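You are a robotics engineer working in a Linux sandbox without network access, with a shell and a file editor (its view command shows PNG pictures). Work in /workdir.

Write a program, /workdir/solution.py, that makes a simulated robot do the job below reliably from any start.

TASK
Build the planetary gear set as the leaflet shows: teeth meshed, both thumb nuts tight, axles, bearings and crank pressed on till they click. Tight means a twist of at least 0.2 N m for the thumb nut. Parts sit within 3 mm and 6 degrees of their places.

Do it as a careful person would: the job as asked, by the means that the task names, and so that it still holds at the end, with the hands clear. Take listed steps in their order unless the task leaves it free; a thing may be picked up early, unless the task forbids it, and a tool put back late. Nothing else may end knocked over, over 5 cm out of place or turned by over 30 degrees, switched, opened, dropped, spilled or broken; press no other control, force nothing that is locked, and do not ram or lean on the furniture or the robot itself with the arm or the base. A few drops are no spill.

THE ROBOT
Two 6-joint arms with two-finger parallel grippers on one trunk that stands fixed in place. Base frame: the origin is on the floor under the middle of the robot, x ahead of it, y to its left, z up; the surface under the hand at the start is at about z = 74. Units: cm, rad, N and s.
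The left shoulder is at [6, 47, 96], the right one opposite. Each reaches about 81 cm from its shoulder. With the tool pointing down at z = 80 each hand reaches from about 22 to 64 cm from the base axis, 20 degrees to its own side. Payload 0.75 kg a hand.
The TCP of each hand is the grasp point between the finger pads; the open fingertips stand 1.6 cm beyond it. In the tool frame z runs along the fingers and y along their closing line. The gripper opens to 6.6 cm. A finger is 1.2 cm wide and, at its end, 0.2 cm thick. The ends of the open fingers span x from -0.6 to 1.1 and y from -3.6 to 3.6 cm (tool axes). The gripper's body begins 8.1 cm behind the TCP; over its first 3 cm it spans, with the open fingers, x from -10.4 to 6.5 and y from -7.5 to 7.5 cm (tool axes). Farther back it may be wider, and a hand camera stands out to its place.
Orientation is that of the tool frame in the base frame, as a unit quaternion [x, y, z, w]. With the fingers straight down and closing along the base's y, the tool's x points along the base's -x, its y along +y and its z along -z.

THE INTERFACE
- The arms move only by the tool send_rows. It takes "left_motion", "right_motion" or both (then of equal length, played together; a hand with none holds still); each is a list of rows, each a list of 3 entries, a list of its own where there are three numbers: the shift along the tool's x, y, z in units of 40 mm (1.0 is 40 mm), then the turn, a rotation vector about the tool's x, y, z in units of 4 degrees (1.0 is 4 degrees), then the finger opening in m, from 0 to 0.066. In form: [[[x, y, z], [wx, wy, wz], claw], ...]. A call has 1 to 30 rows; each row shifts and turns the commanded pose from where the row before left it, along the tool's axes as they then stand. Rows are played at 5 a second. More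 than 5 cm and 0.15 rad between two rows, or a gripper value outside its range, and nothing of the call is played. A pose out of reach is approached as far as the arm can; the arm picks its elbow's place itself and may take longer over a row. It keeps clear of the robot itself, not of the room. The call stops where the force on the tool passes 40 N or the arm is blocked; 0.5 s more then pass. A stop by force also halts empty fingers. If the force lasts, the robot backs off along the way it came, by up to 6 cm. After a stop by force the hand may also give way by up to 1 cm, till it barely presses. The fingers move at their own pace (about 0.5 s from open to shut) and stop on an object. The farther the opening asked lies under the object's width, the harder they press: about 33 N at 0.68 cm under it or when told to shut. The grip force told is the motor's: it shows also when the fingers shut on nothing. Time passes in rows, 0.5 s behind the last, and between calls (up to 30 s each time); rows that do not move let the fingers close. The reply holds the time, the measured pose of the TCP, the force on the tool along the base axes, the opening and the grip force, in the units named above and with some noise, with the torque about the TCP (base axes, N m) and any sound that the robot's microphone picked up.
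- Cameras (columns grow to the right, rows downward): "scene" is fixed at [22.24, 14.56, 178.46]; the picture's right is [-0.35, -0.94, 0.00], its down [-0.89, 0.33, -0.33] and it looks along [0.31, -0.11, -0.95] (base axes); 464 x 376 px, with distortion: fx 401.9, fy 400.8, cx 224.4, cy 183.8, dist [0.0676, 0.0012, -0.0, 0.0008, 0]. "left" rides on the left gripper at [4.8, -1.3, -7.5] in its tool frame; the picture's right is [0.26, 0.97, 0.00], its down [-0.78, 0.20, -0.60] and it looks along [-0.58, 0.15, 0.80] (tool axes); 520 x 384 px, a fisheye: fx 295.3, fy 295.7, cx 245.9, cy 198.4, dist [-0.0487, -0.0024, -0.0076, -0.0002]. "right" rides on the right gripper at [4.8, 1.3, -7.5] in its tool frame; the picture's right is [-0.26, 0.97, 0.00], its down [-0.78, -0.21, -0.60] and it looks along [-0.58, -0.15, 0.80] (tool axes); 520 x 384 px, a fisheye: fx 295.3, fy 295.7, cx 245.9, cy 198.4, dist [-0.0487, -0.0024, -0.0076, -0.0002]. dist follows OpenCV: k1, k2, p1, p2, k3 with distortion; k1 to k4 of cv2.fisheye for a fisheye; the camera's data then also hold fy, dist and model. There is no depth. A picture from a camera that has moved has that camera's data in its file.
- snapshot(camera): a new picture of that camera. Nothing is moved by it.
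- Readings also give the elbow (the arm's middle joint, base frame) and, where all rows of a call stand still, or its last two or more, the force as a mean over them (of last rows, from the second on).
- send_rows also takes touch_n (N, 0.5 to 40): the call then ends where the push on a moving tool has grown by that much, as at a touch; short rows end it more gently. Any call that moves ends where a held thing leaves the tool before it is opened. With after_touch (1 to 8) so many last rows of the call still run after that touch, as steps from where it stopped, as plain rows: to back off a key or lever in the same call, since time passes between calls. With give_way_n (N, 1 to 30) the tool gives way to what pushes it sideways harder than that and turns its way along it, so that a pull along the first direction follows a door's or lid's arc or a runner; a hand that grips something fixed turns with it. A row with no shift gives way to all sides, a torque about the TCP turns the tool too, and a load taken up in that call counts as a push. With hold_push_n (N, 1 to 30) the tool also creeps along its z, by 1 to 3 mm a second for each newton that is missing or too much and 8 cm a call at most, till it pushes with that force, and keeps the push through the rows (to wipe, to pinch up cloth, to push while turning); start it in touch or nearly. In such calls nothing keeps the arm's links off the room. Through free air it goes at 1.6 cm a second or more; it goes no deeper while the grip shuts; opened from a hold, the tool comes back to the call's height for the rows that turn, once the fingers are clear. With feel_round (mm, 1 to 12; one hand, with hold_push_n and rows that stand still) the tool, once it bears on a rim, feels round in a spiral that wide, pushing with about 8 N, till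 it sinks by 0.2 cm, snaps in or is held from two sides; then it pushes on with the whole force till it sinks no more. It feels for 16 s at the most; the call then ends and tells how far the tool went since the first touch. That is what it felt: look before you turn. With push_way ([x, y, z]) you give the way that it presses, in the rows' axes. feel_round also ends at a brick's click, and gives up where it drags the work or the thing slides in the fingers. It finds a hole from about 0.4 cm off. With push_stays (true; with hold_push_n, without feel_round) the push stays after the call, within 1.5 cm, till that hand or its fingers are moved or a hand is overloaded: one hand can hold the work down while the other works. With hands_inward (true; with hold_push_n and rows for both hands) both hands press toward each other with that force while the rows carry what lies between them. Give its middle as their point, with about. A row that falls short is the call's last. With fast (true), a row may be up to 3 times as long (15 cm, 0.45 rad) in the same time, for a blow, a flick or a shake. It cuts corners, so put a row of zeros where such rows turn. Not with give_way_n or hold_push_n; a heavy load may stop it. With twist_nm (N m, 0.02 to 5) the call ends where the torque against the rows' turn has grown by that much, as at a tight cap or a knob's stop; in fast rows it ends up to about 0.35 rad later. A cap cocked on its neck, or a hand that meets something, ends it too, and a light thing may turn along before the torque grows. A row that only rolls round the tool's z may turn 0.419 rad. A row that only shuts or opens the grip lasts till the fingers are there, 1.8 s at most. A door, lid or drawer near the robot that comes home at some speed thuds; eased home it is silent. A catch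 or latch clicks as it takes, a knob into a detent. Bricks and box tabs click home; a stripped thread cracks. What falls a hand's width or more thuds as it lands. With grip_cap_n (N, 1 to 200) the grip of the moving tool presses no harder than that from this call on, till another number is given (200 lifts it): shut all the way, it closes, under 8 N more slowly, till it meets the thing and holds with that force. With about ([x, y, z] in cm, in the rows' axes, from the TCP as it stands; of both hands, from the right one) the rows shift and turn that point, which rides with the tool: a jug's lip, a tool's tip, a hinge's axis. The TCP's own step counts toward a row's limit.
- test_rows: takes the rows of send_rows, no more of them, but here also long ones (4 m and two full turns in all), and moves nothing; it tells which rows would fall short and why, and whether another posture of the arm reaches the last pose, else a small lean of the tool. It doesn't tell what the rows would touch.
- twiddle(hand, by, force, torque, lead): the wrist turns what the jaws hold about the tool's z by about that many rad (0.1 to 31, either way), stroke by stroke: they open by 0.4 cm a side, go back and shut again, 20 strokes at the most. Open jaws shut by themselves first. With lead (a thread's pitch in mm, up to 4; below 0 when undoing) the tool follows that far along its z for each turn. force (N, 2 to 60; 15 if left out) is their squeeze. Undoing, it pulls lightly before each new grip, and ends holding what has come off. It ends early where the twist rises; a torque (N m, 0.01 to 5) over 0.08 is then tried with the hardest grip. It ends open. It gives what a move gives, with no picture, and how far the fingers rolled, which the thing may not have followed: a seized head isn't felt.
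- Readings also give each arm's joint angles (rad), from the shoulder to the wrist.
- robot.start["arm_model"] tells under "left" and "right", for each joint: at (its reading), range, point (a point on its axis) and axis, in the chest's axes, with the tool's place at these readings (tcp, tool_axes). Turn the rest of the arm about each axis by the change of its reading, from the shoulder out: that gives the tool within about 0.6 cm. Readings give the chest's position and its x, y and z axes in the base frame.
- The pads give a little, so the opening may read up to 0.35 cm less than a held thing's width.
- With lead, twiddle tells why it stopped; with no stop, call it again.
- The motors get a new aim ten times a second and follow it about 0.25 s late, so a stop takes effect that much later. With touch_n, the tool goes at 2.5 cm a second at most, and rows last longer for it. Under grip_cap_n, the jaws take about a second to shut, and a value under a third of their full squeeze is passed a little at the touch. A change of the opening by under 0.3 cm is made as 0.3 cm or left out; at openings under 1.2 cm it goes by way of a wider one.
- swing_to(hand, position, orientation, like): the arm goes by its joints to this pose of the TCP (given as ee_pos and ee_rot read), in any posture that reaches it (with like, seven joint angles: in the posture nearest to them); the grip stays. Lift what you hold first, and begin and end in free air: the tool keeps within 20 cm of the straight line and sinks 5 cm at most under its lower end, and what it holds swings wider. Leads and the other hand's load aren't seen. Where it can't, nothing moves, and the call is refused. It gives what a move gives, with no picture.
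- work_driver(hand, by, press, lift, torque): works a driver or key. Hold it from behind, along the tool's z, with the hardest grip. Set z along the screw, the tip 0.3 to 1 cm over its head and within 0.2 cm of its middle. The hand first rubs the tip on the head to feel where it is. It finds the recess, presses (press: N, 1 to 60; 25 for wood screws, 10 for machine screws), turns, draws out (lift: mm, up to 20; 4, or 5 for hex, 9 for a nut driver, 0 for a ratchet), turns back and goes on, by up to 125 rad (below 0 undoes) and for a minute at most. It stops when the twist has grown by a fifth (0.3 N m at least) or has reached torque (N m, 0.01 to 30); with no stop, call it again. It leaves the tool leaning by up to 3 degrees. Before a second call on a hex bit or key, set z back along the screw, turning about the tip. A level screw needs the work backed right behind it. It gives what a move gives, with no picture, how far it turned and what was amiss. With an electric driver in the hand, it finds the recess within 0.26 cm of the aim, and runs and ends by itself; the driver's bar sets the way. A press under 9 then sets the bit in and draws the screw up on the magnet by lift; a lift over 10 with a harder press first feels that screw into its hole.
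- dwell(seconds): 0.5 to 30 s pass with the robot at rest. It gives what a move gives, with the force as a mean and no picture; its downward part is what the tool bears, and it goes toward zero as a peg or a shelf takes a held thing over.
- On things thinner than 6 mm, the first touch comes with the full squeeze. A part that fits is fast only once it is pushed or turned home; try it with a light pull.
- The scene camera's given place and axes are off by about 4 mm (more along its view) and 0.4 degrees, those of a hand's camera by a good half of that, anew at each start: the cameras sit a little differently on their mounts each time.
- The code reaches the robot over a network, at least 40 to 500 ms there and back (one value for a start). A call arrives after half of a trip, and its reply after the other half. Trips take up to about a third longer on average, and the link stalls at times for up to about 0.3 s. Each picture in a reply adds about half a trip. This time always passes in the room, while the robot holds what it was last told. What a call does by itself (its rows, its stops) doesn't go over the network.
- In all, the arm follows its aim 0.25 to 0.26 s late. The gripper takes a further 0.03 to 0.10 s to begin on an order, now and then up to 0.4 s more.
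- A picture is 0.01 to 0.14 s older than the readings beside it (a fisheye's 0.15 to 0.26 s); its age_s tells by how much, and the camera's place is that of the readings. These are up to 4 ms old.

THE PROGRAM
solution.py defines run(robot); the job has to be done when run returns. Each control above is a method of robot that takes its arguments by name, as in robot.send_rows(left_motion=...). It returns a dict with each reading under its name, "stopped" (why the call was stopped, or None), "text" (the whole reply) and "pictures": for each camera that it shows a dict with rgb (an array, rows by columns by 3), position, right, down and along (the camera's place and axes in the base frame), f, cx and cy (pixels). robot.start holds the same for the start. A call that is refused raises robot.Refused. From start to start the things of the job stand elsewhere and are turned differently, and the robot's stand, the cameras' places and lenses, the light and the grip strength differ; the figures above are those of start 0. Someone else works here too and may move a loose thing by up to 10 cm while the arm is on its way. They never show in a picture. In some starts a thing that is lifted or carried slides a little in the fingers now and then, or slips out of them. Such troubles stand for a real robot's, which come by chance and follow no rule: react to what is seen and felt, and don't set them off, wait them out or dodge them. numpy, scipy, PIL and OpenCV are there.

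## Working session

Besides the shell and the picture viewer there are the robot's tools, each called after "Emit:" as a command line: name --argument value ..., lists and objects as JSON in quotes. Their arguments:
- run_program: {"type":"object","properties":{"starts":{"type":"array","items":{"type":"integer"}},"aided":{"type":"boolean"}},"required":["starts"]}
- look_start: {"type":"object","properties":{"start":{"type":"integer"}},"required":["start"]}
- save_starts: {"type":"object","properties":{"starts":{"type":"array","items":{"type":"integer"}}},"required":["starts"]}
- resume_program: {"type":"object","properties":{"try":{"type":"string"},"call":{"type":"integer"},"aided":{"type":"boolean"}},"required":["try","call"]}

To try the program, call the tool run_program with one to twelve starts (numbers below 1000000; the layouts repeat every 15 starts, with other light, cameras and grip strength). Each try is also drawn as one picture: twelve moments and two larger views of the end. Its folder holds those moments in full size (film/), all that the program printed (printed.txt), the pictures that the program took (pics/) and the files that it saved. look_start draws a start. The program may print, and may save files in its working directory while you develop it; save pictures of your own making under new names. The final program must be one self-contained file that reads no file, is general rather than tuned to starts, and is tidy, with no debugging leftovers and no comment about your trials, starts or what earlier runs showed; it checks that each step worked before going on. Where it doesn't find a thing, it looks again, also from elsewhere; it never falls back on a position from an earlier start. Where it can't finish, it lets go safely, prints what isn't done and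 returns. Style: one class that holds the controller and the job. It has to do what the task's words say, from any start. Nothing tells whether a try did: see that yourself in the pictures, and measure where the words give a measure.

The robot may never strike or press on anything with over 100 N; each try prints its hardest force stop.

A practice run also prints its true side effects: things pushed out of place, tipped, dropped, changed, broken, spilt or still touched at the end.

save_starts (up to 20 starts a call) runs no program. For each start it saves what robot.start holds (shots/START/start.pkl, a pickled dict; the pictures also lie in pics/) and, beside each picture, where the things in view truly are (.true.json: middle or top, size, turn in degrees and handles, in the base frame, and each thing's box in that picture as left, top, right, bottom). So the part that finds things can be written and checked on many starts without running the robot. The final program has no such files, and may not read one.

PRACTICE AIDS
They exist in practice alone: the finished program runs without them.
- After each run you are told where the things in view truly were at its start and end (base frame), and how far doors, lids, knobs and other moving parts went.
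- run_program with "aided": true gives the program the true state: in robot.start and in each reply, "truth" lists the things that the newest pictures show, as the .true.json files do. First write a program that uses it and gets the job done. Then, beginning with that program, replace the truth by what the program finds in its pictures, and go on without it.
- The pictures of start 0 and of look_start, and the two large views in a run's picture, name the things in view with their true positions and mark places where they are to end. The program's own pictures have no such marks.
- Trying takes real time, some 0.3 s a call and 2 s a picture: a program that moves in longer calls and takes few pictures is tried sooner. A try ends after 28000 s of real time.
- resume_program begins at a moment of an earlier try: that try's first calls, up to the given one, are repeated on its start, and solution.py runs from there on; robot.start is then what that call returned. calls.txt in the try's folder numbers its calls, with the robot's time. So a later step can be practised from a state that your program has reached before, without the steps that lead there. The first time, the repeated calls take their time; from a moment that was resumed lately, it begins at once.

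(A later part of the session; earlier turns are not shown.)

```bash
cd /workdir && cat src/c_vision.py
```

```text
# ---------------------------------------------------------------- seeing

# How much a pixel looks like each colour, from the logarithms of its green and blue shares
# and of its brightness, all counted from the wood of the table.
COLOURS = {
    "steel": lambda g, b, light: 1.6 * np.clip(b, -0.1, 0.5),
    "grey": lambda g, b, light: np.clip(1.2 * b - light, -0.3, 0.9),
    "dark": lambda g, b, light: -light,
    "white": lambda g, b, light: 2.0 * (light + (2 * b - g) / 3),
    "yellow": lambda g, b, light: 1.5 * np.clip(g - b - 1.5 * np.abs(g), -0.25, 0.6),
    "orange": lambda g, b, light: 0.7 * np.clip(-b - 2 * np.abs(g + 0.43), -0.7, 0.9),
    "red": lambda g, b, light: np.clip(-g - 0.1, 0, 0.9),
    "blue": lambda g, b, light: np.clip(b - 0.3, 0, 1.0),
    "green": lambda g, b, light: np.clip(g - 0.05, 0, 0.8),
    "purple": lambda g, b, light: 1.5 * np.clip(np.minimum(b + 0.1, b - 2 * g), 0, 0.6),
}
# The least strength at which a pixel counts as a vivid colour, or else as a neutral one.
VIVID = {"yellow": 0.3, "orange": 0.2, "red": 0.25, "blue": 0.45, "green": 0.3, "purple": 0.42}
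NEUTRAL = {"steel": 0.25, "grey": 0.45, "dark": 0.6, "white": 0.4}


def camera_pose(picture):
    axes = np.array([picture["right"], picture["down"], picture["along"]], float).T
    return pose(picture["position"], Rotation.from_matrix(axes).as_matrix())


def project(view, points):
    """The pixels of points that are given in the camera's frame."""
    x, y, z = np.moveaxis(points, -1, 0)
    k = view["dist"]
    if view["model"] == "fisheye":
        off = np.hypot(x, y) + 1e-12
        angle = np.minimum(np.arctan2(off, z), 1.3)
        a2 = angle ** 2
        scale = angle * (1 + a2 * (k[0] + a2 * (k[1] + a2 * (k[2] + a2 * k[3])))) / off
        x, y = x * scale, y * scale
    else:
        x, y = x / z, y / z
        r2 = x * x + y * y
        scale = 1 + r2 * (k[0] + r2 * (k[1] + r2 * k[4]))
        x, y = (x * scale + 2 * k[2] * x * y + k[3] * (r2 + 2 * x * x),
                y * scale + k[2] * (r2 + 2 * y * y) + 2 * k[3] * x * y)
    return np.stack([view["f"] * x + view["cx"], view["fy"] * y + view["cy"]], axis=-1)


def pixels_of(view, points):
    return project(view, apply(inverse(view["eye"]), points))


def on_level(view, pixels, height):
    """Where the rays through pixels meet the level of that height."""
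    lens = np.array([[view["f"], 0, view["cx"]], [0, view["fy"], view["cy"]], [0, 0, 1]])
    undistort = cv2.fisheye.undistortPoints if view["model"] == "fisheye" else cv2.undistortPoints
    flat = undistort(np.asarray(pixels, float).reshape(-1, 1, 2), lens, np.asarray(view["dist"], float))[:, 0]
    rays = np.c_[flat, np.ones(len(flat))] @ view["eye"][:3, :3].T
    origin = view["eye"][:3, 3]
    return origin + rays * ((height - origin[2]) / np.minimum(rays[:, 2], -1e-3))[:, None]


def sample(image, pixels, outside=None):
    grid = pixels.reshape(len(pixels), -1, 2).astype(np.float32)
    border = cv2.BORDER_REPLICATE if outside is None else cv2.BORDER_CONSTANT
    values = cv2.remap(image, grid, None, cv2.INTER_LINEAR, borderMode=border, borderValue=outside or 0)
    return values.reshape(pixels.shape[:-1] + image.shape[2:])


def make_view(picture, eye):
    """A picture made ready for measuring, taken from the pose eye."""
    view = {key: picture[key] for key in ("f", "fy", "cx", "cy", "dist", "model")}
    smooth = cv2.GaussianBlur(np.asarray(picture["rgb"], np.float32), (0, 0), 0.7)
    rows, columns = np.indices(smooth.shape[:2])
    blind = np.hypot(columns - view["cx"], rows - view["cy"]) > 0.94 * view["f"]
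    view.update(eye=eye, rgb=smooth, wood=np.zeros(3), maps={}, blind=blind.astype(np.uint8) * 255)
    return view


def wood_colour(view):
    """The logarithm of the table's colour in a view, or None where too little of it shows."""
    grid = np.stack(np.meshgrid(np.arange(42.0, 74), np.arange(-55.0, 55), [TABLE]), axis=-1).reshape(-1, 3)
    pixels = pixels_of(view, grid)
    colours = sample(view["rgb"], pixels)[sample(view["blind"], pixels, 255) == 0]
    colours = colours[(colours[:, 0] > 1.25 * colours[:, 2]) & (colours[:, 0] > 70) & (colours[:, 0] < 250)]
    return np.log(np.median(colours, axis=0) + 12) if len(colours) > 60 else None


def shares(view):
    if "shares" not in view["maps"]:
        red, green, blue = np.moveaxis((np.log(view["rgb"] + 12) - view["wood"]).astype(np.float32), -1, 0)
        view["maps"]["shares"] = green - red, blue - red, (red + green + blue) / 3
    return view["maps"]["shares"]


def colour_map(view, colour):
    if colour not in view["maps"]:
        view["maps"][colour] = COLOURS[colour](*shares(view))
    return view["maps"][colour]


def fill(mask, outlines, value=255):
    cv2.fillPoly(mask, [np.round(np.clip(line, -3000, 3000) * 16).astype(np.int32) for line in outlines],
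                 float(value), shift=4)


def slices(view, form, frame):
    """Level cuts through a shape, close enough to cover it in a view: their heights and outlines in pixels."""
    seen = inverse(view["eye"]) @ frame
    for lines, bottom, top in form["solids"]:
        low, high = ([project(view, apply(seen, np.c_[line, np.full(len(line), z)])) for line in lines]
                     for z in (bottom, top))
        for share in np.linspace(0, 1, int(min(np.abs(high[0] - low[0]).max() / 1.5, 80)) + 2):
            yield frame[2, 3] + bottom + share * (top - bottom), [a + share * (b - a) for a, b in zip(low, high)]


def paint(view, form, frame, mask=None):
    """Marks the pixels that a shape covers."""
    mask = np.zeros_like(view["blind"]) if mask is None else mask
    for _, outlines in slices(view, form, frame):
        fill(mask, outlines)
    return mask


def skyline(view, forms):
    """For each pixel, the height at which its ray first meets one of the (shape, frame) pairs."""
    heights = np.zeros(view["blind"].shape, np.float32)
    for height, outlines in sorted((cut for form in forms for cut in slices(view, *form)), key=lambda cut: cut[0]):
        fill(heights, outlines, height)
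    return heights


def paint_fingers(view, mount, opening):
    """Marks the pixels that the fingers of a camera's own hand cover."""
    mask = np.zeros_like(view["blind"])
    for side in (1, -1):
        sections = finger_sections(opening, side)
        pixels = project(view, apply(inverse(mount), np.linspace(sections, np.roll(sections, 1, axis=1), 4)))
        for k in range(len(sections) - 1):
            fill(mask, [cv2.convexHull(pixels[:, k:k + 2].reshape(-1, 2).astype(np.float32))[:, 0]])
    return mask


def edge_pixels(view, seen, points, tangents):
    """The pixels of edge points, and the directions there from the edges' left to their right."""
    pixels = project(view, apply(seen, points))
    along = project(view, apply(seen, points + 0.01 * tangents)) - pixels
    along /= np.linalg.norm(along, axis=1, keepdims=True) + 1e-12
    return pixels, np.c_[-along[:, 1], along[:, 0]]


def outline(view, part, frame):
    """The points, tangents and colours of the edges that a part shows to a view."""
    seen = inverse(view["eye"]) @ frame
    eye = inverse(seen)[:3, 3]
    pieces = []

    def level(line, heights):
        along = np.roll(line, -1, axis=0) - np.roll(line, 1, axis=0)
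        along /= np.linalg.norm(along, axis=1, keepdims=True)
        return np.c_[line, np.broadcast_to(heights, len(line))], np.c_[along, np.zeros(len(line))]

    for lines, bottom, top in part["solids"] if part["colour"] else ():
        for line in lines:
            points, along = level(line, top)
            facing = ((eye - points) * np.cross(along, UP)).sum(axis=1)
            points[facing > 0, 2] = bottom
            pieces.append((points, along))
            heights = np.arange(bottom + 0.12, top - 0.05, 0.16)
            for k in np.flatnonzero((facing > 0) != (np.roll(facing, 1) > 0)) if len(line) <= 60 else ():
                corner = line[k] if abs(facing[k]) < abs(facing[k - 1]) else line[k - 1]
                pieces.append((np.c_[np.tile(corner, (len(heights), 1)), heights],
                               np.tile(-UP if facing[k] > 0 else UP, (len(heights), 1))))
    edges = []
    if pieces:
        points, tangents = (np.vstack(column) for column in zip(*pieces))
        pixels, normals = edge_pixels(view, seen, points, tangents)
        covered = paint(view, part, frame)
        keep = (sample(covered, pixels + 2.2 * normals) < 60) & (sample(covered, pixels - 1.2 * normals) > 190)
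        edges.append((points[keep], tangents[keep], np.full(keep.sum(), part["colour"], object)))
    for line, height, colour in part["marks"]:
        edges.append((*level(line, height), np.full(len(line), colour, object)))
    return tuple(np.concatenate(column) for column in zip(*edges))


def contrast(view, colours, inner, outer):
    out = np.zeros(inner.shape[:-1], np.float32)
    for colour in set(colours):
        mine = colours == colour
        if colour == "any":
            ratio = (sample(view["rgb"], inner[mine]) + 12) / (sample(view["rgb"], outer[mine]) + 12)
            out[mine] = 0.5 * np.minimum(np.linalg.norm(np.log(ratio), axis=-1), 0.45)
        else:
            out[mine] = sample(colour_map(view, colour), inner[mine]) - sample(colour_map(view, colour), outer[mine])
    return out


def find_edges(view, colours, pixels, normals, reach):
    """How far along each normal the best edge lies, and whether there is one."""
    steps = np.arange(-reach, reach + 0.01, 0.5)
    line = pixels[:, None] + steps[:, None] * normals[:, None]
    drop = contrast(view, colours, line - normals[:, None], line + normals[:, None])
    best = np.argmax(np.minimum(drop, 0.25 + 0.3 * drop) * (1 - 0.3 * (steps / reach) ** 2), axis=1)
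    across = steps[best, None] + np.arange(-2.5, 2.51, 0.5)
    profile = sample(view["rgb"], pixels[:, None] + across[..., None] * normals[:, None])
    change = profile[:, :1] - profile[:, -1:]
    inside = ((profile - profile[:, -1:]) * change).sum(axis=2) / ((change ** 2).sum(axis=2) + 1e-6)
    offsets = steps[best] + 0.5 * np.clip(inside[:, 1:-1], 0, 1).sum(axis=1) - 2.25
    return offsets, drop[np.arange(len(best)), best] > 0.09


def best_shift(view, colours, pixels, normals, reach):
    """The shift in the picture that lays an outline best onto edges."""
    steps = np.linspace(-reach, reach, 2 * int(reach / 1.5) + 1)
    shifts = np.stack(np.meshgrid(steps, steps), axis=-1).reshape(-1, 2)
    grid = pixels[:, None] + shifts
    drop = contrast(view, colours, grid - 1.5 * normals[:, None], grid + 1.5 * normals[:, None])
    score = np.clip(drop, -0.1, 0.4).sum(axis=0) * (1 - 0.15 * (shifts ** 2).sum(axis=1) / reach ** 2)
    return shifts[np.argmax(score)]


def fit_edges(view, edges_at, guess, doubt, search=0, blind=None):
    """Moves a frame until its edges lie on those of the picture.

    doubt is the covariance of the guess along and about the base's axes, search how many pixels it
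    may be off. The edges of one colour may all seem a little wider or narrower than they are.
    Gives the frame, the share of the edge points in sight that were found, their number, and the
    doubt that is left.
    """
    blind = view["blind"] if blind is None else view["blind"] | blind
    blind = cv2.dilate(blind, np.ones((5, 5), np.uint8))
    to_eye, frame = inverse(view["eye"]), guess
    for stage, reach in enumerate(([search] if search else []) + [5, 3, 2, 2]):
        points, tangents, colours = edges_at(frame)
        pixels, normals = edge_pixels(view, to_eye @ frame, points, tangents) if len(points) else (points, points)
        shown = sample(blind, pixels, 255) == 0 if len(points) else np.zeros(0, bool)
        if shown.sum() < 8:
            return guess, 0.0, 0, doubt
        points, colours, pixels, normals = points[shown], colours[shown], pixels[shown], normals[shown]
        if search and stage == 0:
            goals, found = pixels + best_shift(view, colours, pixels, normals, search), np.ones(len(points), bool)
        else:
            offsets, found = find_edges(view, colours, pixels, normals, reach)
            goals = pixels + offsets[:, None] * normals
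        trust = found / (0.25 ** 2 * max(1.0, found.sum() / 20))
        groups = (colours[:, None] == np.array(sorted(set(colours)), object)).astype(float)
        widths = np.zeros(groups.shape[1])
        prior = block_diag(np.linalg.inv(doubt), np.eye(len(widths)) / 0.4 ** 2)
        for _ in range(4):
            world = apply(frame, points)
            pixels = project(view, apply(to_eye, world))
            miss = ((goals - pixels) * normals).sum(axis=1) - groups @ widths
            slope = np.stack([((project(view, apply(to_eye, world + 1e-3 * axis)) - pixels) * normals).sum(axis=1)
                              for axis in np.eye(3)], axis=1) / 1e-3
            slope = np.c_[slope, np.cross(world - frame[:3, 3], slope), groups]
            weight = trust / (1 + (miss / (0.35 * reach if reach > 2 else 0.7)) ** 2) ** 2
            left = np.linalg.inv(slope.T @ (slope * weight[:, None]) + prior)
            step = left @ (slope.T @ (weight * miss) + prior @ np.r_[difference(guess, frame), -widths])
            frame, widths = moved(frame, step[:6]), widths + step[6:]
    good = found & (np.abs(miss) < 0.9)
    return frame, good.mean(), int(good.sum()), left[:6, :6]


def fit_part(view, part, guess, spread, search=0, blind=None):
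    return fit_edges(view, lambda frame: outline(view, part, frame), guess, np.diag(np.square(spread)), search, blind)


def joint_outline(view, forms, cover, origin):
    """The edges that several (shape, frame) pairs show past all that may cover them, in the frame origin."""
    heights, edges = skyline(view, forms + cover), []
    for form, frame in forms:
        points, tangents, colours = outline(view, form, frame)
        if len(points):
            pixels, normals = edge_pixels(view, inverse(view["eye"]) @ frame, points, tangents)
            before = np.maximum(*(sample(heights, pixels + off * normals) for off in (2.2, 4.0)))
            shown = before < apply(frame, points)[:, 2] + 0.2
            local = inverse(origin) @ frame
            edges.append((apply(local, points[shown]), tangents[shown] @ local[:3, :3].T, colours[shown]))
    return tuple(np.concatenate(column) for column in zip(*edges))


def peg_turn(view, crank):
    """How far the peg is turned from the x of a crank's frame, and how clearly its dark side shows there."""
    eye = apply(inverse(crank), view["eye"][:3, 3])
    turns, scores = np.radians(np.arange(0, 360, 0.5)), []
    for angle in turns:
        foot = rot_z(angle) @ PEG
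        facing = np.arctan2(eye[1] - foot[1], eye[0] - foot[0])
        side = [foot + 0.27 * heading(facing + off) + z * UP for off in np.linspace(-1, 1, 5) for z in (0.1, 0.2, 0.3)]
        disc = [foot + 0.44 * heading(facing + off) for off in np.linspace(-1.9, 1.9, 15)]
        light = sample(shares(view)[2], pixels_of(view, apply(crank, [side, disc]))).mean(axis=1)
        scores.append(light[1] - light[0])
    return turns[np.argmax(scores)], max(scores)


def blobs(view, colour):
    """The patches of a colour, each cut off at half its own strength, as lists of pixels."""
    strength, barred = colour_map(view, colour), view["blind"] > 0
    if colour in NEUTRAL:
        barred |= np.any([colour_map(view, other) > least for other, least in VIVID.items()], axis=0)
    if colour == "white":
        strength = strength - cv2.medianBlur(np.clip(strength * 100, 0, 255).astype(np.uint8), 61) / 100
    lit = (strength > {**VIVID, **NEUTRAL}[colour]) & ~barred
    count, labels, boxes, _ = cv2.connectedComponentsWithStats(lit.astype(np.uint8))
    for label, (left, top, width, height, area) in enumerate(boxes):
        if label and area >= 6:
            box = np.s_[top:top + height, left:left + width]
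            inside = np.where(labels[box] == label, strength[box], 0)
            strong = inside > 0.5 * np.percentile(inside[inside > 0], 85)
            count, pieces = cv2.connectedComponents(strong.astype(np.uint8))
            for piece in np.flatnonzero(np.bincount(pieces[strong]) >= 6):
                yield np.argwhere(pieces == piece)[:, ::-1] + [left, top]


def match(view, form, frame, pixels):
    """Shifts a shape onto a blob; gives its frame and the share of their pixels that both have."""
    level = frame[2, 3] + form["height"] / 2
    for last in (False, False, True):
        covered = paint(view, form, frame) & ~view["blind"]
        if not covered.any():
            return frame, 0.0
        if not last:
            seen, drawn = on_level(view, [pixels.mean(axis=0), cv2.findNonZero(covered).mean(axis=(0, 1))], level)
            frame = shifted(frame, seen - drawn)
    both = np.count_nonzero(covered[pixels[:, 1], pixels[:, 0]])
    return frame, both / (len(pixels) + np.count_nonzero(covered) - both)


def sightings(view, kind, height=TABLE):
    """The (frame, likeness) pairs of all that looks like an upright part with its foot at a height."""
    form, found = SHAPES[kind], []
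    for pixels in blobs(view, form["colour"]):
        spots = on_level(view, pixels[::len(pixels) // 400 + 1], height + form["height"] / 2)[:, :2]
        spread, axes = np.linalg.eigh(np.cov(spots.T))
        x, y = spots.mean(axis=0)
        size = np.sqrt(max(spread[1], 0)) / max(form["radius"], form["height"] / 3)
        if BENCH[0, 0] < x < BENCH[1, 0] and BENCH[0, 1] < y < BENCH[1, 1] and 0.15 < size < 2.0:
            yaw = wrap(np.arctan2(axes[1, 1], axes[0, 1]) + np.pi / 2, np.pi) - np.pi / 2
            found.append(match(view, form, upright(x, y, height, yaw), pixels))
    return sorted(found, key=lambda pair: -pair[1])


def rack_frame(view, sun):
    """The rack's frame, from the sun gear in it and the turn at which steel shows in all its other places, or None."""
    steel = [[[x, y, z + share * SHAPES[kind]["height"]] for share in (0.35, 0.55, 0.75, 0.95)]
             for kind in ("axle", "bearing") for x, y, z in RACK[kind]]
    frames = [upright(*sun[:2, 3], TABLE, yaw) @ pose(-np.array(RACK["sun"][0]) * [1, 1, 0])
              for yaw in np.radians(np.arange(360))]
    strength = cv2.morphologyEx(colour_map(view, "steel"), cv2.MORPH_TOPHAT, np.ones((31, 31), np.uint8))
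    strength = cv2.GaussianBlur(strength * (cv2.dilate(view["blind"], np.ones((13, 13), np.uint8)) == 0), (0, 0), 2)
    scores = sample(strength, pixels_of(view, np.array([apply(frame, steel) for frame in frames])), 0.0)
    scores = np.clip(scores, 0, 0.4).mean(axis=2)
    best = np.argmax(np.sqrt(scores).sum(axis=1))
    return frames[best] if np.count_nonzero(scores[best] > 0.12) >= 5 else None


def table_front(view):
    """How clearly the scene shows the table's front edge, and at which x."""
    xs = np.arange(BENCH[0, 0] - 2, BENCH[0, 0] + 12, 0.25)
    grid = np.stack(np.meshgrid(xs, np.arange(-35.0, 30), [TABLE], indexing="ij"), axis=-1)[:, :, 0]
    colours = np.log(sample(view["rgb"], pixels_of(view, grid)) + 12)
    steps = np.percentile(np.linalg.norm(colours[4:] - colours[:-4], axis=-1), 40, axis=1)
    return steps.max(), xs[2 + np.argmax(steps)]
```

```bash
cd /workdir && cat src/d_control.py
```

```text
class GearSetBuilder:
    """The controller of both arms and the job."""

    def __init__(self, robot):
        self.robot = robot
        self.reply = robot.start
        self.aim = {hand: self.reading(hand) for hand in SHOULDER}
        self.claw = {hand: OPEN for hand in SHOULDER}
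        self.lead = {hand: np.zeros(6) for hand in SHOULDER}
        self.sag = {hand: np.array([0, -0.009, 0, 0, 0, 0]) for hand in SHOULDER}
        self.given_mount = {hand: inverse(self.reading(hand)) @ camera_pose(robot.start["pictures"][hand])
                            for hand in SHOULDER}
        self.mount = dict(self.given_mount)
        self.joint_error = {hand: np.zeros(6) for hand in SHOULDER}
        self.place_error = {hand: np.zeros(3) for hand in SHOULDER}
        self.wood = {}
        self.clicked = False
        self.scene_error = np.zeros(3)
        self.front = None
        self.parts = []
        self.plate = None
        self.working = None
        self.carried = None

    # ------------------------------------------------------------ moving

    def reading(self, hand):
        """The tool's pose as the motors tell it."""
        return pose(self.reply[hand + "_ee_pos"], Rotation.from_quat(self.reply[hand + "_ee_rot"]).as_matrix())

    def motor_joints(self, hand, reading):
        joints = arm_joints(hand, reading)
        return np.array(self.reply[hand + "_joint angles"])[[0, 1, 3, 4, 5, 6]] if joints is None else joints

    def corrected(self, hand, reading):
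        """Where the tool truly is at a reading."""
        joints = self.motor_joints(hand, reading) + self.joint_error[hand]
        return shifted(arm_pose(hand, joints), self.place_error[hand])

    def tool(self, hand):
        return self.corrected(hand, self.reading(hand))

    def tips(self, hand):
        return apply(self.tool(hand), TIPS)

    def opening(self, hand):
        return self.reply[hand + "_gripper_width"]

    def joints_for(self, hand, tool):
        """What the motors read when the tool truly has that pose, or None."""
        joints = arm_joints(hand, shifted(tool, -self.place_error[hand]))
        return None if joints is None else joints - self.joint_error[hand]

    def strain(self, hand, tool):
        return strain_of(self.joints_for(hand, tool))

    def joints(self, hand):
        return self.motor_joints(hand, self.reading(hand))

    def note(self, hand, reply, aim=None):
        """Takes in a reply; without an aim, the commanded pose is now the measured one."""
        self.reply = reply
        self.clicked |= any(sound in str(reply.get("heard", "")) for sound in ("snap", "click"))
        self.aim[hand] = self.reading(hand) if aim is None else aim
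        if aim is None:
            self.lead[hand] = np.clip(-self.sag[hand], -DEAD_BAND, DEAD_BAND)
            self.trace("STOPPED", reply["stopped"])
        if self.carried and self.opening(self.working) < 0.4 * GRIPS[self.carried.kind][1]:
            part, self.carried = self.carried, None
            part.frame, part.lost = self.tool(hand) @ part.held, True
            raise Mishap(f"the {part.kind} slipped out of the fingers")
        return reply

    def play(self, hand, aims, rest=0, **options):
        """Sends the commanded pose through a list of poses, with still rows after them."""
        aims = [step for start, end in zip([self.aim[hand], *aims], aims) for step in bridged(start, end)]
        aims += [aims[-1] if aims else self.aim[hand]] * rest
        for first in range(0, len(aims), 30):
            rows, last = [], self.aim[hand]
            for aim in aims[first:first + 30]:
                step = inverse(last) @ aim
                rows.append([np.round(step[:3, 3] / 4, 7).tolist(),
                             np.round(np.degrees(turn_vector(step[:3, :3])) / 4, 7).tolist(), self.claw[hand] / 100])
                last = aim
            reply = self.robot.send_rows(**{hand + "_motion": rows}, **options)
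            self.note(hand, reply, None if reply["stopped"] else last)
            if reply["stopped"]:
                break
        return self.reply

    def drive(self, hand, path, rest=0, free=True, load=0.0, **options):
        """Takes the joints along a path, commanding each ahead of it by its sag and its friction.

        A move in free air shows the sag anew; load is a further offset at the path's end.
        """
        aims, last = [], self.joints(hand)
        whole = np.abs(np.diff([last, *path], axis=0)).sum(axis=0)
        for count, joints in enumerate(path, 1):
            pull = np.clip((joints - last) / np.minimum(0.002, whole / len(path) + 1e-9), -1, 1)
            behind = np.maximum(0.85 * DEAD_BAND - np.sign(pull) * self.lead[hand], 0)
            self.lead[hand] = self.lead[hand] + pull * behind
            command = joints + self.sag[hand] + self.lead[hand] + load * count / len(path)
            aims.append(arm_pose(hand, command))
            last = joints
        reply = self.play(hand, aims, rest, **options)
        if free and not reply["stopped"]:
            self.sag[hand] = command - self.lead[hand] - self.joints(hand)
        return reply

    def go(self, hand, goal, pace=3.5, **options):
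        """Moves the tool straight to a pose, by pace cm a row at the most."""
        start, now, end = self.tool(hand), self.joints(hand), self.joints_for(hand, goal)
        if end is None or abs(end[3]) > 2:
            raise RuntimeError("a pose is out of reach")
        rows = 1.5 * max(np.linalg.norm(goal[:3, 3] - start[:3, 3]) / pace, np.abs(end - now).max() / 0.11,
                         np.linalg.norm(difference(goal, start)[3:]) / 0.1)
        ways = np.linspace(0, 1, int(np.ceil(max(rows, 1))) + 1)[1:]
        path = []
        for way in ways ** 2 * (3 - 2 * ways):
            between = now + way * (end - now)
            axes = arm_pose(hand, between + self.joint_error[hand])[:3, :3]
            joints = self.joints_for(hand, pose(start[:3, 3] + way * (goal[:3, 3] - start[:3, 3]), axes))
            path.append(between if joints is None else joints)
        path = np.array(path)
        still = np.abs(path - now).max(axis=0) < 0.003
        path[:, still] = now[still]
        return self.drive(hand, path, **options)

    def jacobian(self, hand, point):
        """How a point of the tool moves (cm per rad) and the tool turns with each joint."""
        joints = self.joints(hand) + self.joint_error[hand]
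        here = arm_pose(hand, joints) @ pose(point)
        return np.stack([difference(arm_pose(hand, joints + 1e-5 * unit) @ pose(point), here) / 1e-5
                         for unit in np.eye(6)], axis=1)

    def nudge(self, hand, shift, yaw, point=TIPS, wiggle=0.02):
        """Moves a point of the tool a short way with the fewest joints, rolling to and fro to keep them loose."""
        slopes, step = self.jacobian(hand, point), np.zeros(6)
        step[FINE_JOINTS] = np.linalg.solve(slopes[np.ix_([0, 1, 2, 5], FINE_JOINTS)], np.r_[shift, yaw])
        slight = np.abs(step) * np.linalg.norm(slopes[:3], axis=0) < 0.025
        slight[1] |= abs(shift[2]) < 0.1
        slight[5] = False
        step[slight & (step * self.lead[hand] < 0)] = 0
        path = self.joints(hand) + np.outer([0.3, 0.6, 0.85, 1.0], step)
        path[:, 5] += wiggle * np.array([1, 0, -1, 0])
        return self.drive(hand, path)

    def push(self, hand, force, point=TIPS, wiggle=0.0):
        """Presses a point of the tool straight down on what it touches; gives the point's height."""
        torque = -force * self.jacobian(hand, point)[2] / 100
        self.lead[hand] = np.clip(torque / 1.5, -1, 1) * 0.85 * DEAD_BAND
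        before = self.motor_joints(hand, self.aim[hand])
        command = self.joints(hand) + self.sag[hand] + self.lead[hand] + torque / STIFFNESS
        path = before + np.outer([0.35, 0.7, 1, 1, 1, 1], command - before)
        path[:, 5] += wiggle * np.array([0.5, 1, 0, -1, -0.5, 0])
        self.play(hand, [arm_pose(hand, joints) for joints in path])
        return apply(self.tool(hand), point)[2]

    def roll(self, hand, angle, pace=0.4, **options):
        """Turns the tool about its own axis, by pace rad a row at the most."""
        angles = np.linspace(0, angle, int(abs(angle) / pace) + 2)[1:]
        return self.play(hand, [self.aim[hand] @ upright(0, 0, 0, part) for part in angles], **options)

    def grip(self, hand, opening, **options):
        self.claw[hand] = float(np.clip(opening, 0, OPEN))
        self.play(hand, [], rest=1, **options)
        return self.opening(hand)

    # ------------------------------------------------------------ looking

    def look(self, camera):
        """A new view; that of a hand knows the tool's pose and leaves out its own fingers."""
        if camera != "scene":
            self.play(camera, [], rest=1)
        picture = self.robot.snapshot(camera=camera)["pictures"][camera]
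        if camera == "scene":
            view = make_view(picture, shifted(camera_pose(picture), self.scene_error))
        else:
            reading = camera_pose(picture) @ inverse(self.given_mount[camera])
            tool = self.corrected(camera, reading)
            view = make_view(picture, tool @ self.mount[camera])
            view.update(reading=reading, tool=tool, rim=view["blind"])
            view["blind"] = view["rim"] | paint_fingers(view, self.mount[camera], self.opening(camera))
        if self.wood.get(camera) is None:
            self.wood[camera] = wood_colour(view)
        if self.wood[camera] is not None:
            view["wood"] = self.wood[camera]
        return view

    def outlook(self, hand, place, height, turned=0.0, tilt=0, back=0.0):
        """The most upright pose within reach, with the fingertips at a height, whose camera faces a place."""
        azimuth = bearing(hand, place) + turned
        tools = [hand_pose(np.r_[place[:2], height] - heading(azimuth) * ((height - place[2]) * np.tan(lean + 0.35) + back),
                           azimuth, lean) for lean in np.radians(np.arange(tilt, 52, 3))]
        return min(tools, key=lambda tool: max(self.strain(hand, tool), 0.8))

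    def hidden(self, view, part):
        """The pixels where other parts may stand before a part."""
        mask = np.zeros_like(view["blind"])
        eye = view["eye"][:3, 3]
        for other in self.parts:
            before = np.linalg.norm(other.frame[:3, 3] - eye) < np.linalg.norm(part.frame[:3, 3] - eye)
            same = other.kind == part.kind and apart(other.frame[:3, 3], part.frame[:3, 3]) < 2.5
            if before and not same and not other.lost and other.kind not in ("plate", "rack"):
                paint(view, SHAPES[other.kind], other.frame, mask)
        return mask

    def spot(self, view, part, slack, search=0, rise=0.1, lean=0.005, phase=True, share=0.55):
        """Fits a part to a view, trying every phase of its teeth; tells the share of its edges found."""
        pitch = TOOTH_PITCH.get(part.kind, 0)
        spread = [slack, slack, rise, lean, lean, 0.1 * slack if part.kind in ("plate", "bridge") else pitch + EXACT]
        blind = self.hidden(view, part)
        fits = [fit_part(view, SHAPES[part.kind], part.frame @ upright(0, 0, 0, pitch * k / 4), spread, search, blind)
                for k in range(4 if pitch and phase else 1)]
        frame, found, count, _ = max(fits, key=lambda fit: fit[1])
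        self.trace("spot", part.kind, found, count, 10 * difference(frame, part.frame)[:3], np.degrees(difference(frame, part.frame)[3:]))
        if found > share and count >= 12:
            part.frame = frame
        return found > share and count >= 12

    def spot_held(self, view, part):
        """Fits a held part to a view of its hand, both as it was taken and as if it had slid between the fingers."""
        form, axes = SHAPES.get("held " + part.kind, SHAPES[part.kind]), block_diag(*[view["tool"][:3, :3]] * 2)
        spin = np.r_[np.zeros(3), part.frame[:3, 2]] * (0.1 if part.kind in TOOTH_PITCH else 0.007)
        fits = [fit_edges(view, lambda frame: outline(view, form, frame), part.frame,
                          axes @ np.diag(np.square(spread)) @ axes.T + np.outer(spin, spin), search)
                for spread, search in (([0.07, 0.07, 0.15, 0.02, 0.02, EXACT], 0), ([0.3, 0.07, 0.4, 0.02, 0.15, EXACT], 14))]
        self.trace("held", part.kind, *[word for fit in fits for word in (fit[1], fit[2], 10 * difference(fit[0], part.frame)[:3] @ axes[:3, :3], np.degrees(difference(fit[0], part.frame)[3:] @ axes[:3, :3]))])
        frame, share, count, _ = fits[int(fits[1][1] > fits[0][1] + 0.1)]
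        if share > 0.55 and count >= 12 and part.kind != "axle":
            part.frame = frame

    def assembly(self):
        """The (shape, frame) pairs that are fast on the plate, and those that lie on it with some play."""
        axles = [part.frame[:3, 3] for part in self.parts if part.built and part.kind == "axle"]
        holes = [(circle(0.4, *hole[:2], 14), PLATE_TOP, "dark") for hole in AXLES
                 if all(apart(axle, apply(self.plate.frame, hole)) > 1 for axle in axles)]
        fast = [(dict(SHAPES["plate"], marks=holes), self.plate.frame)]
        fast += [(SHAPES["post"], self.plate.frame @ pose(post)) for post in POSTS]
        loose = []
        for part in self.parts:
            if part.built:
                (loose if part.kind in PLAYING else fast).append((SHAPES.get("set " + part.kind, SHAPES[part.kind]), part.frame))
                if part.kind == "sun":
                    fast.append((SHAPES["shaft"], part.frame))
        return fast, loose

    def on_plate(self, frame):
        return inverse(self.plate.frame) @ frame

    def put_plate(self, frame):
        """Notes a new frame of the plate, and with it of all that is built on it."""
        for part in self.parts:
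            if part.built:
                part.frame = frame @ self.on_plate(part.frame)
        self.plate.frame = frame

    def spot_plate(self, view, doubt=PLATE_DOUBT, search=8, least=0.5):
        """Fits the plate and what is fast on it to a view; gives the doubt that is left, or None."""
        blind = np.zeros_like(view["blind"])
        for part in self.parts:
            if part is not self.plate and part.kind != "rack" and not part.built:
                paint(view, SHAPES[part.kind], part.frame, blind)
        edges = joint_outline(view, *self.assembly(), self.plate.frame)
        frame, share, count, left = fit_edges(view, lambda _: edges, self.plate.frame, doubt, search, blind)
        self.trace("spot", "plate", share, count, 10 * difference(frame, self.plate.frame)[:3], np.degrees(difference(frame, self.plate.frame)[3:]), 10 * np.sqrt(np.diag(left))[:3])
        self.debug = edges, blind, left
        if share < least or count < 25:
            return None
        self.put_plate(frame)
        return left

    def trace_plate(self, view):
        """Finds the plate in a view though it was turned or moved; tells whether it did."""
        last = self.plate.frame
        seen = [upright(*frame[:3, 3], yaw_of(last) + wrap(yaw_of(frame) - yaw_of(last), np.pi))
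                for frame, likeness in sightings(view, "plate")[:1] if likeness > 0.2]
        for turned in (0, 0.12, -0.12, 0.24, -0.24, 0.36, -0.36):
            for guess in [last, *seen]:
                self.put_plate(guess @ upright(0, 0, 0, turned))
                if self.spot_plate(view, np.diag(np.square([1.5, 1.5, 0.15, 0.01, 0.01, 0.1])), 40, 0.62) is not None:
                    return True
        self.put_plate(last)
        return False

    def measure_plate(self, view, doubt=PLATE_DOUBT):
        """Fits the plate to a view; gives the doubt that is left."""
        left = self.spot_plate(view, doubt)
        if left is None:
            left = self.spot_plate(view, 16 * doubt, 30, 0.6)
        self.insist(left is not None, self.plate)
        return left

    def level_plate(self):
        self.put_plate(upright(*self.plate.frame[:2, 3], TABLE, yaw_of(self.plate.frame)))

    # ------------------------------------------------------------ setting up

    def find_fingers(self, hand):
        """Takes the camera's true place on the hand from where it shows the open fingers against the table."""
        points, tangents = finger_outline(hand)
        colours = np.full(len(points), "dark", object)
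        for x, y in ((46, 50), (42, 35), (50, 42), (42, 20)):
            self.travel(hand, hand_pose([x, -y * MIRROR[hand], 92], 0))
            view = self.look(hand)
            view.update(eye=self.given_mount[hand], blind=view["rim"])
            frame, share, _, _ = fit_edges(view, lambda _: (points, tangents, colours), np.eye(4),
                                           np.diag(np.square([0.4] * 3 + [EXACT] * 3)), search=20)
            self.trace("spot", "fingers", share, 10 * frame[:3, 3])
            if share > 0.75:
                self.mount[hand] = inverse(frame) @ self.given_mount[hand]
                return
        raise RuntimeError(f"the {hand} camera doesn't show its own fingers")

    def fit_joints(self, sights):
        """Fits the errors of the joints' readings to sights (hand, reading, plate in the tool frame, weights)."""
        def misses(x):
            errors = dict(zip(SHOULDER, x[3:].reshape(2, 9)))
            out = [error / [.02, .02, .02, .06, .04, .08, .3, .3, .4] for error in errors.values()]
            for hand, reading, seen, weights in sights:
                tool = shifted(arm_pose(hand, self.motor_joints(hand, reading) + errors[hand][:6]), errors[hand][6:])
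                out.append(weights @ difference(tool @ seen, upright(x[0], x[1], TABLE, x[2])))
            return np.concatenate(out)

        start = np.r_[self.plate.frame[:2, 3], yaw_of(self.plate.frame), np.zeros(18)]
        fit = least_squares(misses, start, loss="soft_l1", f_scale=2)
        for hand, error in zip(SHOULDER, fit.x[3:].reshape(2, 9)):
            self.joint_error[hand], self.place_error[hand] = error[:6], error[6:]
        self.plate.frame = upright(fit.x[0], fit.x[1], TABLE, fit.x[2])
        self.trace("joints", np.sqrt(np.mean(fit.fun[18:] ** 2)), 1000 * fit.x[3:9], 10 * fit.x[9:12], 1000 * fit.x[12:18], 10 * fit.x[18:])

    def calibrate(self):
        """Learns the arms' errors from views of the plate in various postures."""
        wide = np.diag(np.square([1.5, 1.5, 1.5, 0.08, 0.08, 0.1]))
        play = np.diag(np.square([0.07] * 3 + [0.004] * 3))
        stands = [(92, 0, 0, 0), (88, 0.5, 0, 2), (88, -0.5, 0, 2), (87, 0, 25, -3), (87, 0, 0, 6),
                  (96, 0.25, 10, 0), (96, -0.25, 10, 0), (90, 0, 15, 3)]
        sights = []
        for hand in SHOULDER:
            count = 0
            for stand in stands:
                self.travel(hand, self.outlook(hand, self.plate.frame[:3, 3], *stand))
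                view = self.look(hand)
                left = self.spot_plate(view, wide, 20 if count > 1 else 48)
                if left is not None:
                    weights = np.linalg.inv(np.linalg.cholesky(left + play))
                    sights.append((hand, view["reading"], inverse(view["tool"]) @ self.plate.frame, weights))
                    self.fit_joints(sights)
                    count += 1
                if count == 5:
                    break
            if count < 3:
                raise RuntimeError(f"the {hand} camera doesn't show the base plate well")

    def loose(self, kind):
        return [part for part in self.parts if part.kind == kind and not part.built]

    def others(self, part):
        return [other for other in self.parts if other is not part]

    def sighted(self, view, kind):
        """The frames at which a view shows loose parts of a kind; a hand's view must show their edges too."""
        taken = [part for part in self.parts if (part.kind != kind or part.built) and not part.lost
                 and not (kind == "sun" and part.kind in ("rack", "axle", "bearing"))]
        for frame, likeness in sightings(view, kind, TABLE + (RACK[kind][0][2] if kind in RACK else 0)):
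            sure = likeness > 0.45
            if likeness > 0.3 and "tool" in view:
                trial = new_part(kind, frame)
                sure = self.spot(view, trial, 0.5, 5, share=0.7)
                frame = upright(*trial.frame[:2, 3], frame[2, 3], yaw_of(trial.frame))
            if sure and room(kind, frame, taken) > -0.6:
                yield frame

    def take_stock(self, view):
        """Brings the places of the loose parts up to date with a view."""
        for kind, count in KIT.items():
            missing = count - sum(part.kind == kind for part in self.parts)
            parts = [part for part in self.loose(kind) if part.lost or ("tool" in view and part is not self.plate)]
            if not (missing or parts) or ("tool" not in view and SHAPES[kind]["radius"] < 1.8):
                continue
            frames = list(self.sighted(view, kind))
            frames.sort(key=lambda frame: min([99] + [apart(frame[:3, 3], part.frame[:3, 3]) for part in self.loose(kind)]))
            for frame in frames:
                near = [part for part in self.loose(kind) if apart(part.frame[:3, 3], frame[:3, 3]) < 2.5]
                if not near and missing:
                    self.parts.append(new_part(kind, frame))
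                    missing -= 1
                    continue
                gone = [part for part in parts if part.lost or count == 1]
                fitting = [part for part in parts if any(part is one for one in near or gone)]
                if fitting:
                    part = min(fitting, key=lambda part: apart(part.frame[:3, 3], frame[:3, 3]))
                    self.trace("stock", kind, 10 * (frame[:2, 3] - part.frame[:2, 3]))
                    part.frame, part.lost = frame, False
                    parts = [other for other in parts if other is not part]
        self.plate = next(iter(self.loose("plate")), None)

    def search(self, hands, done, least=0):
        """Takes stock from one outlook after another, at least so many a hand, till done() holds."""
        for hand in hands:
            self.claw[hand] = OPEN
            for count, (x, y) in enumerate(OUTLOOKS):
                if count >= least and done():
                    break
                self.travel(hand, self.outlook(hand, np.array([x, -y * MIRROR[hand], TABLE]), 95))
                self.take_stock(self.look(hand))
        return done()

    def unseen(self, kinds=KIT):
        return [kind for kind in kinds if len(self.loose(kind)) < KIT[kind]]

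    def find_rack(self):
        """Finds the rack with the axles and the bearings round the sun gear that stands in it."""
        hand, sun = "right", self.loose("sun")[0]
        for aside, turned in ((-3, 0), (0, 0.35), (3, 0), (-3, -0.35)):
            self.travel(hand, self.outlook(hand, sun.frame[:3, 3] + [2, aside, 0], 91, turned))
            view = self.look(hand)
            self.take_stock(view)
            rack = rack_frame(view, sun.frame)
            if rack is not None:
                parts = [new_part(kind, rack @ pose(at)) for kind in ("axle", "bearing") for at in RACK[kind]]
                if all(self.spot(view, part, 0.5, 6) for part in parts if part.kind == "bearing"):
                    self.parts += [new_part("rack", rack), *parts]
                    return
        raise RuntimeError("the axles and the bearings are nowhere to be seen")

    def set_up(self):
        """Finds all parts and learns the errors of the arms and the cameras."""
        scenes = [self.look("scene")]
        for hand in SHOULDER:
            self.find_fingers(hand)
        self.park()
        scenes.append(self.look("scene"))
        for view in scenes:
            self.take_stock(view)
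        if not self.search(SHOULDER, lambda: self.plate is not None):
            raise RuntimeError("the base plate is nowhere to be seen")
        before = self.plate.frame[:3, 3]
        self.calibrate()
        self.scene_error = self.plate.frame[:3, 3] - before
        for part in self.others(self.plate):
            part.frame = shifted(part.frame, self.scene_error)
        self.front = max(table_front(view) for view in scenes)[1] + self.scene_error[0]
        self.search(["right"], lambda: not self.unseen(SMALL), least=4)
        self.search(["left"], lambda: not self.unseen(["ring", "bridge", "planet"]), least=3)
        if not self.search(SHOULDER, lambda: not self.unseen()):
            raise RuntimeError("not to be seen: " + ", ".join(self.unseen()))
        self.find_rack()
```

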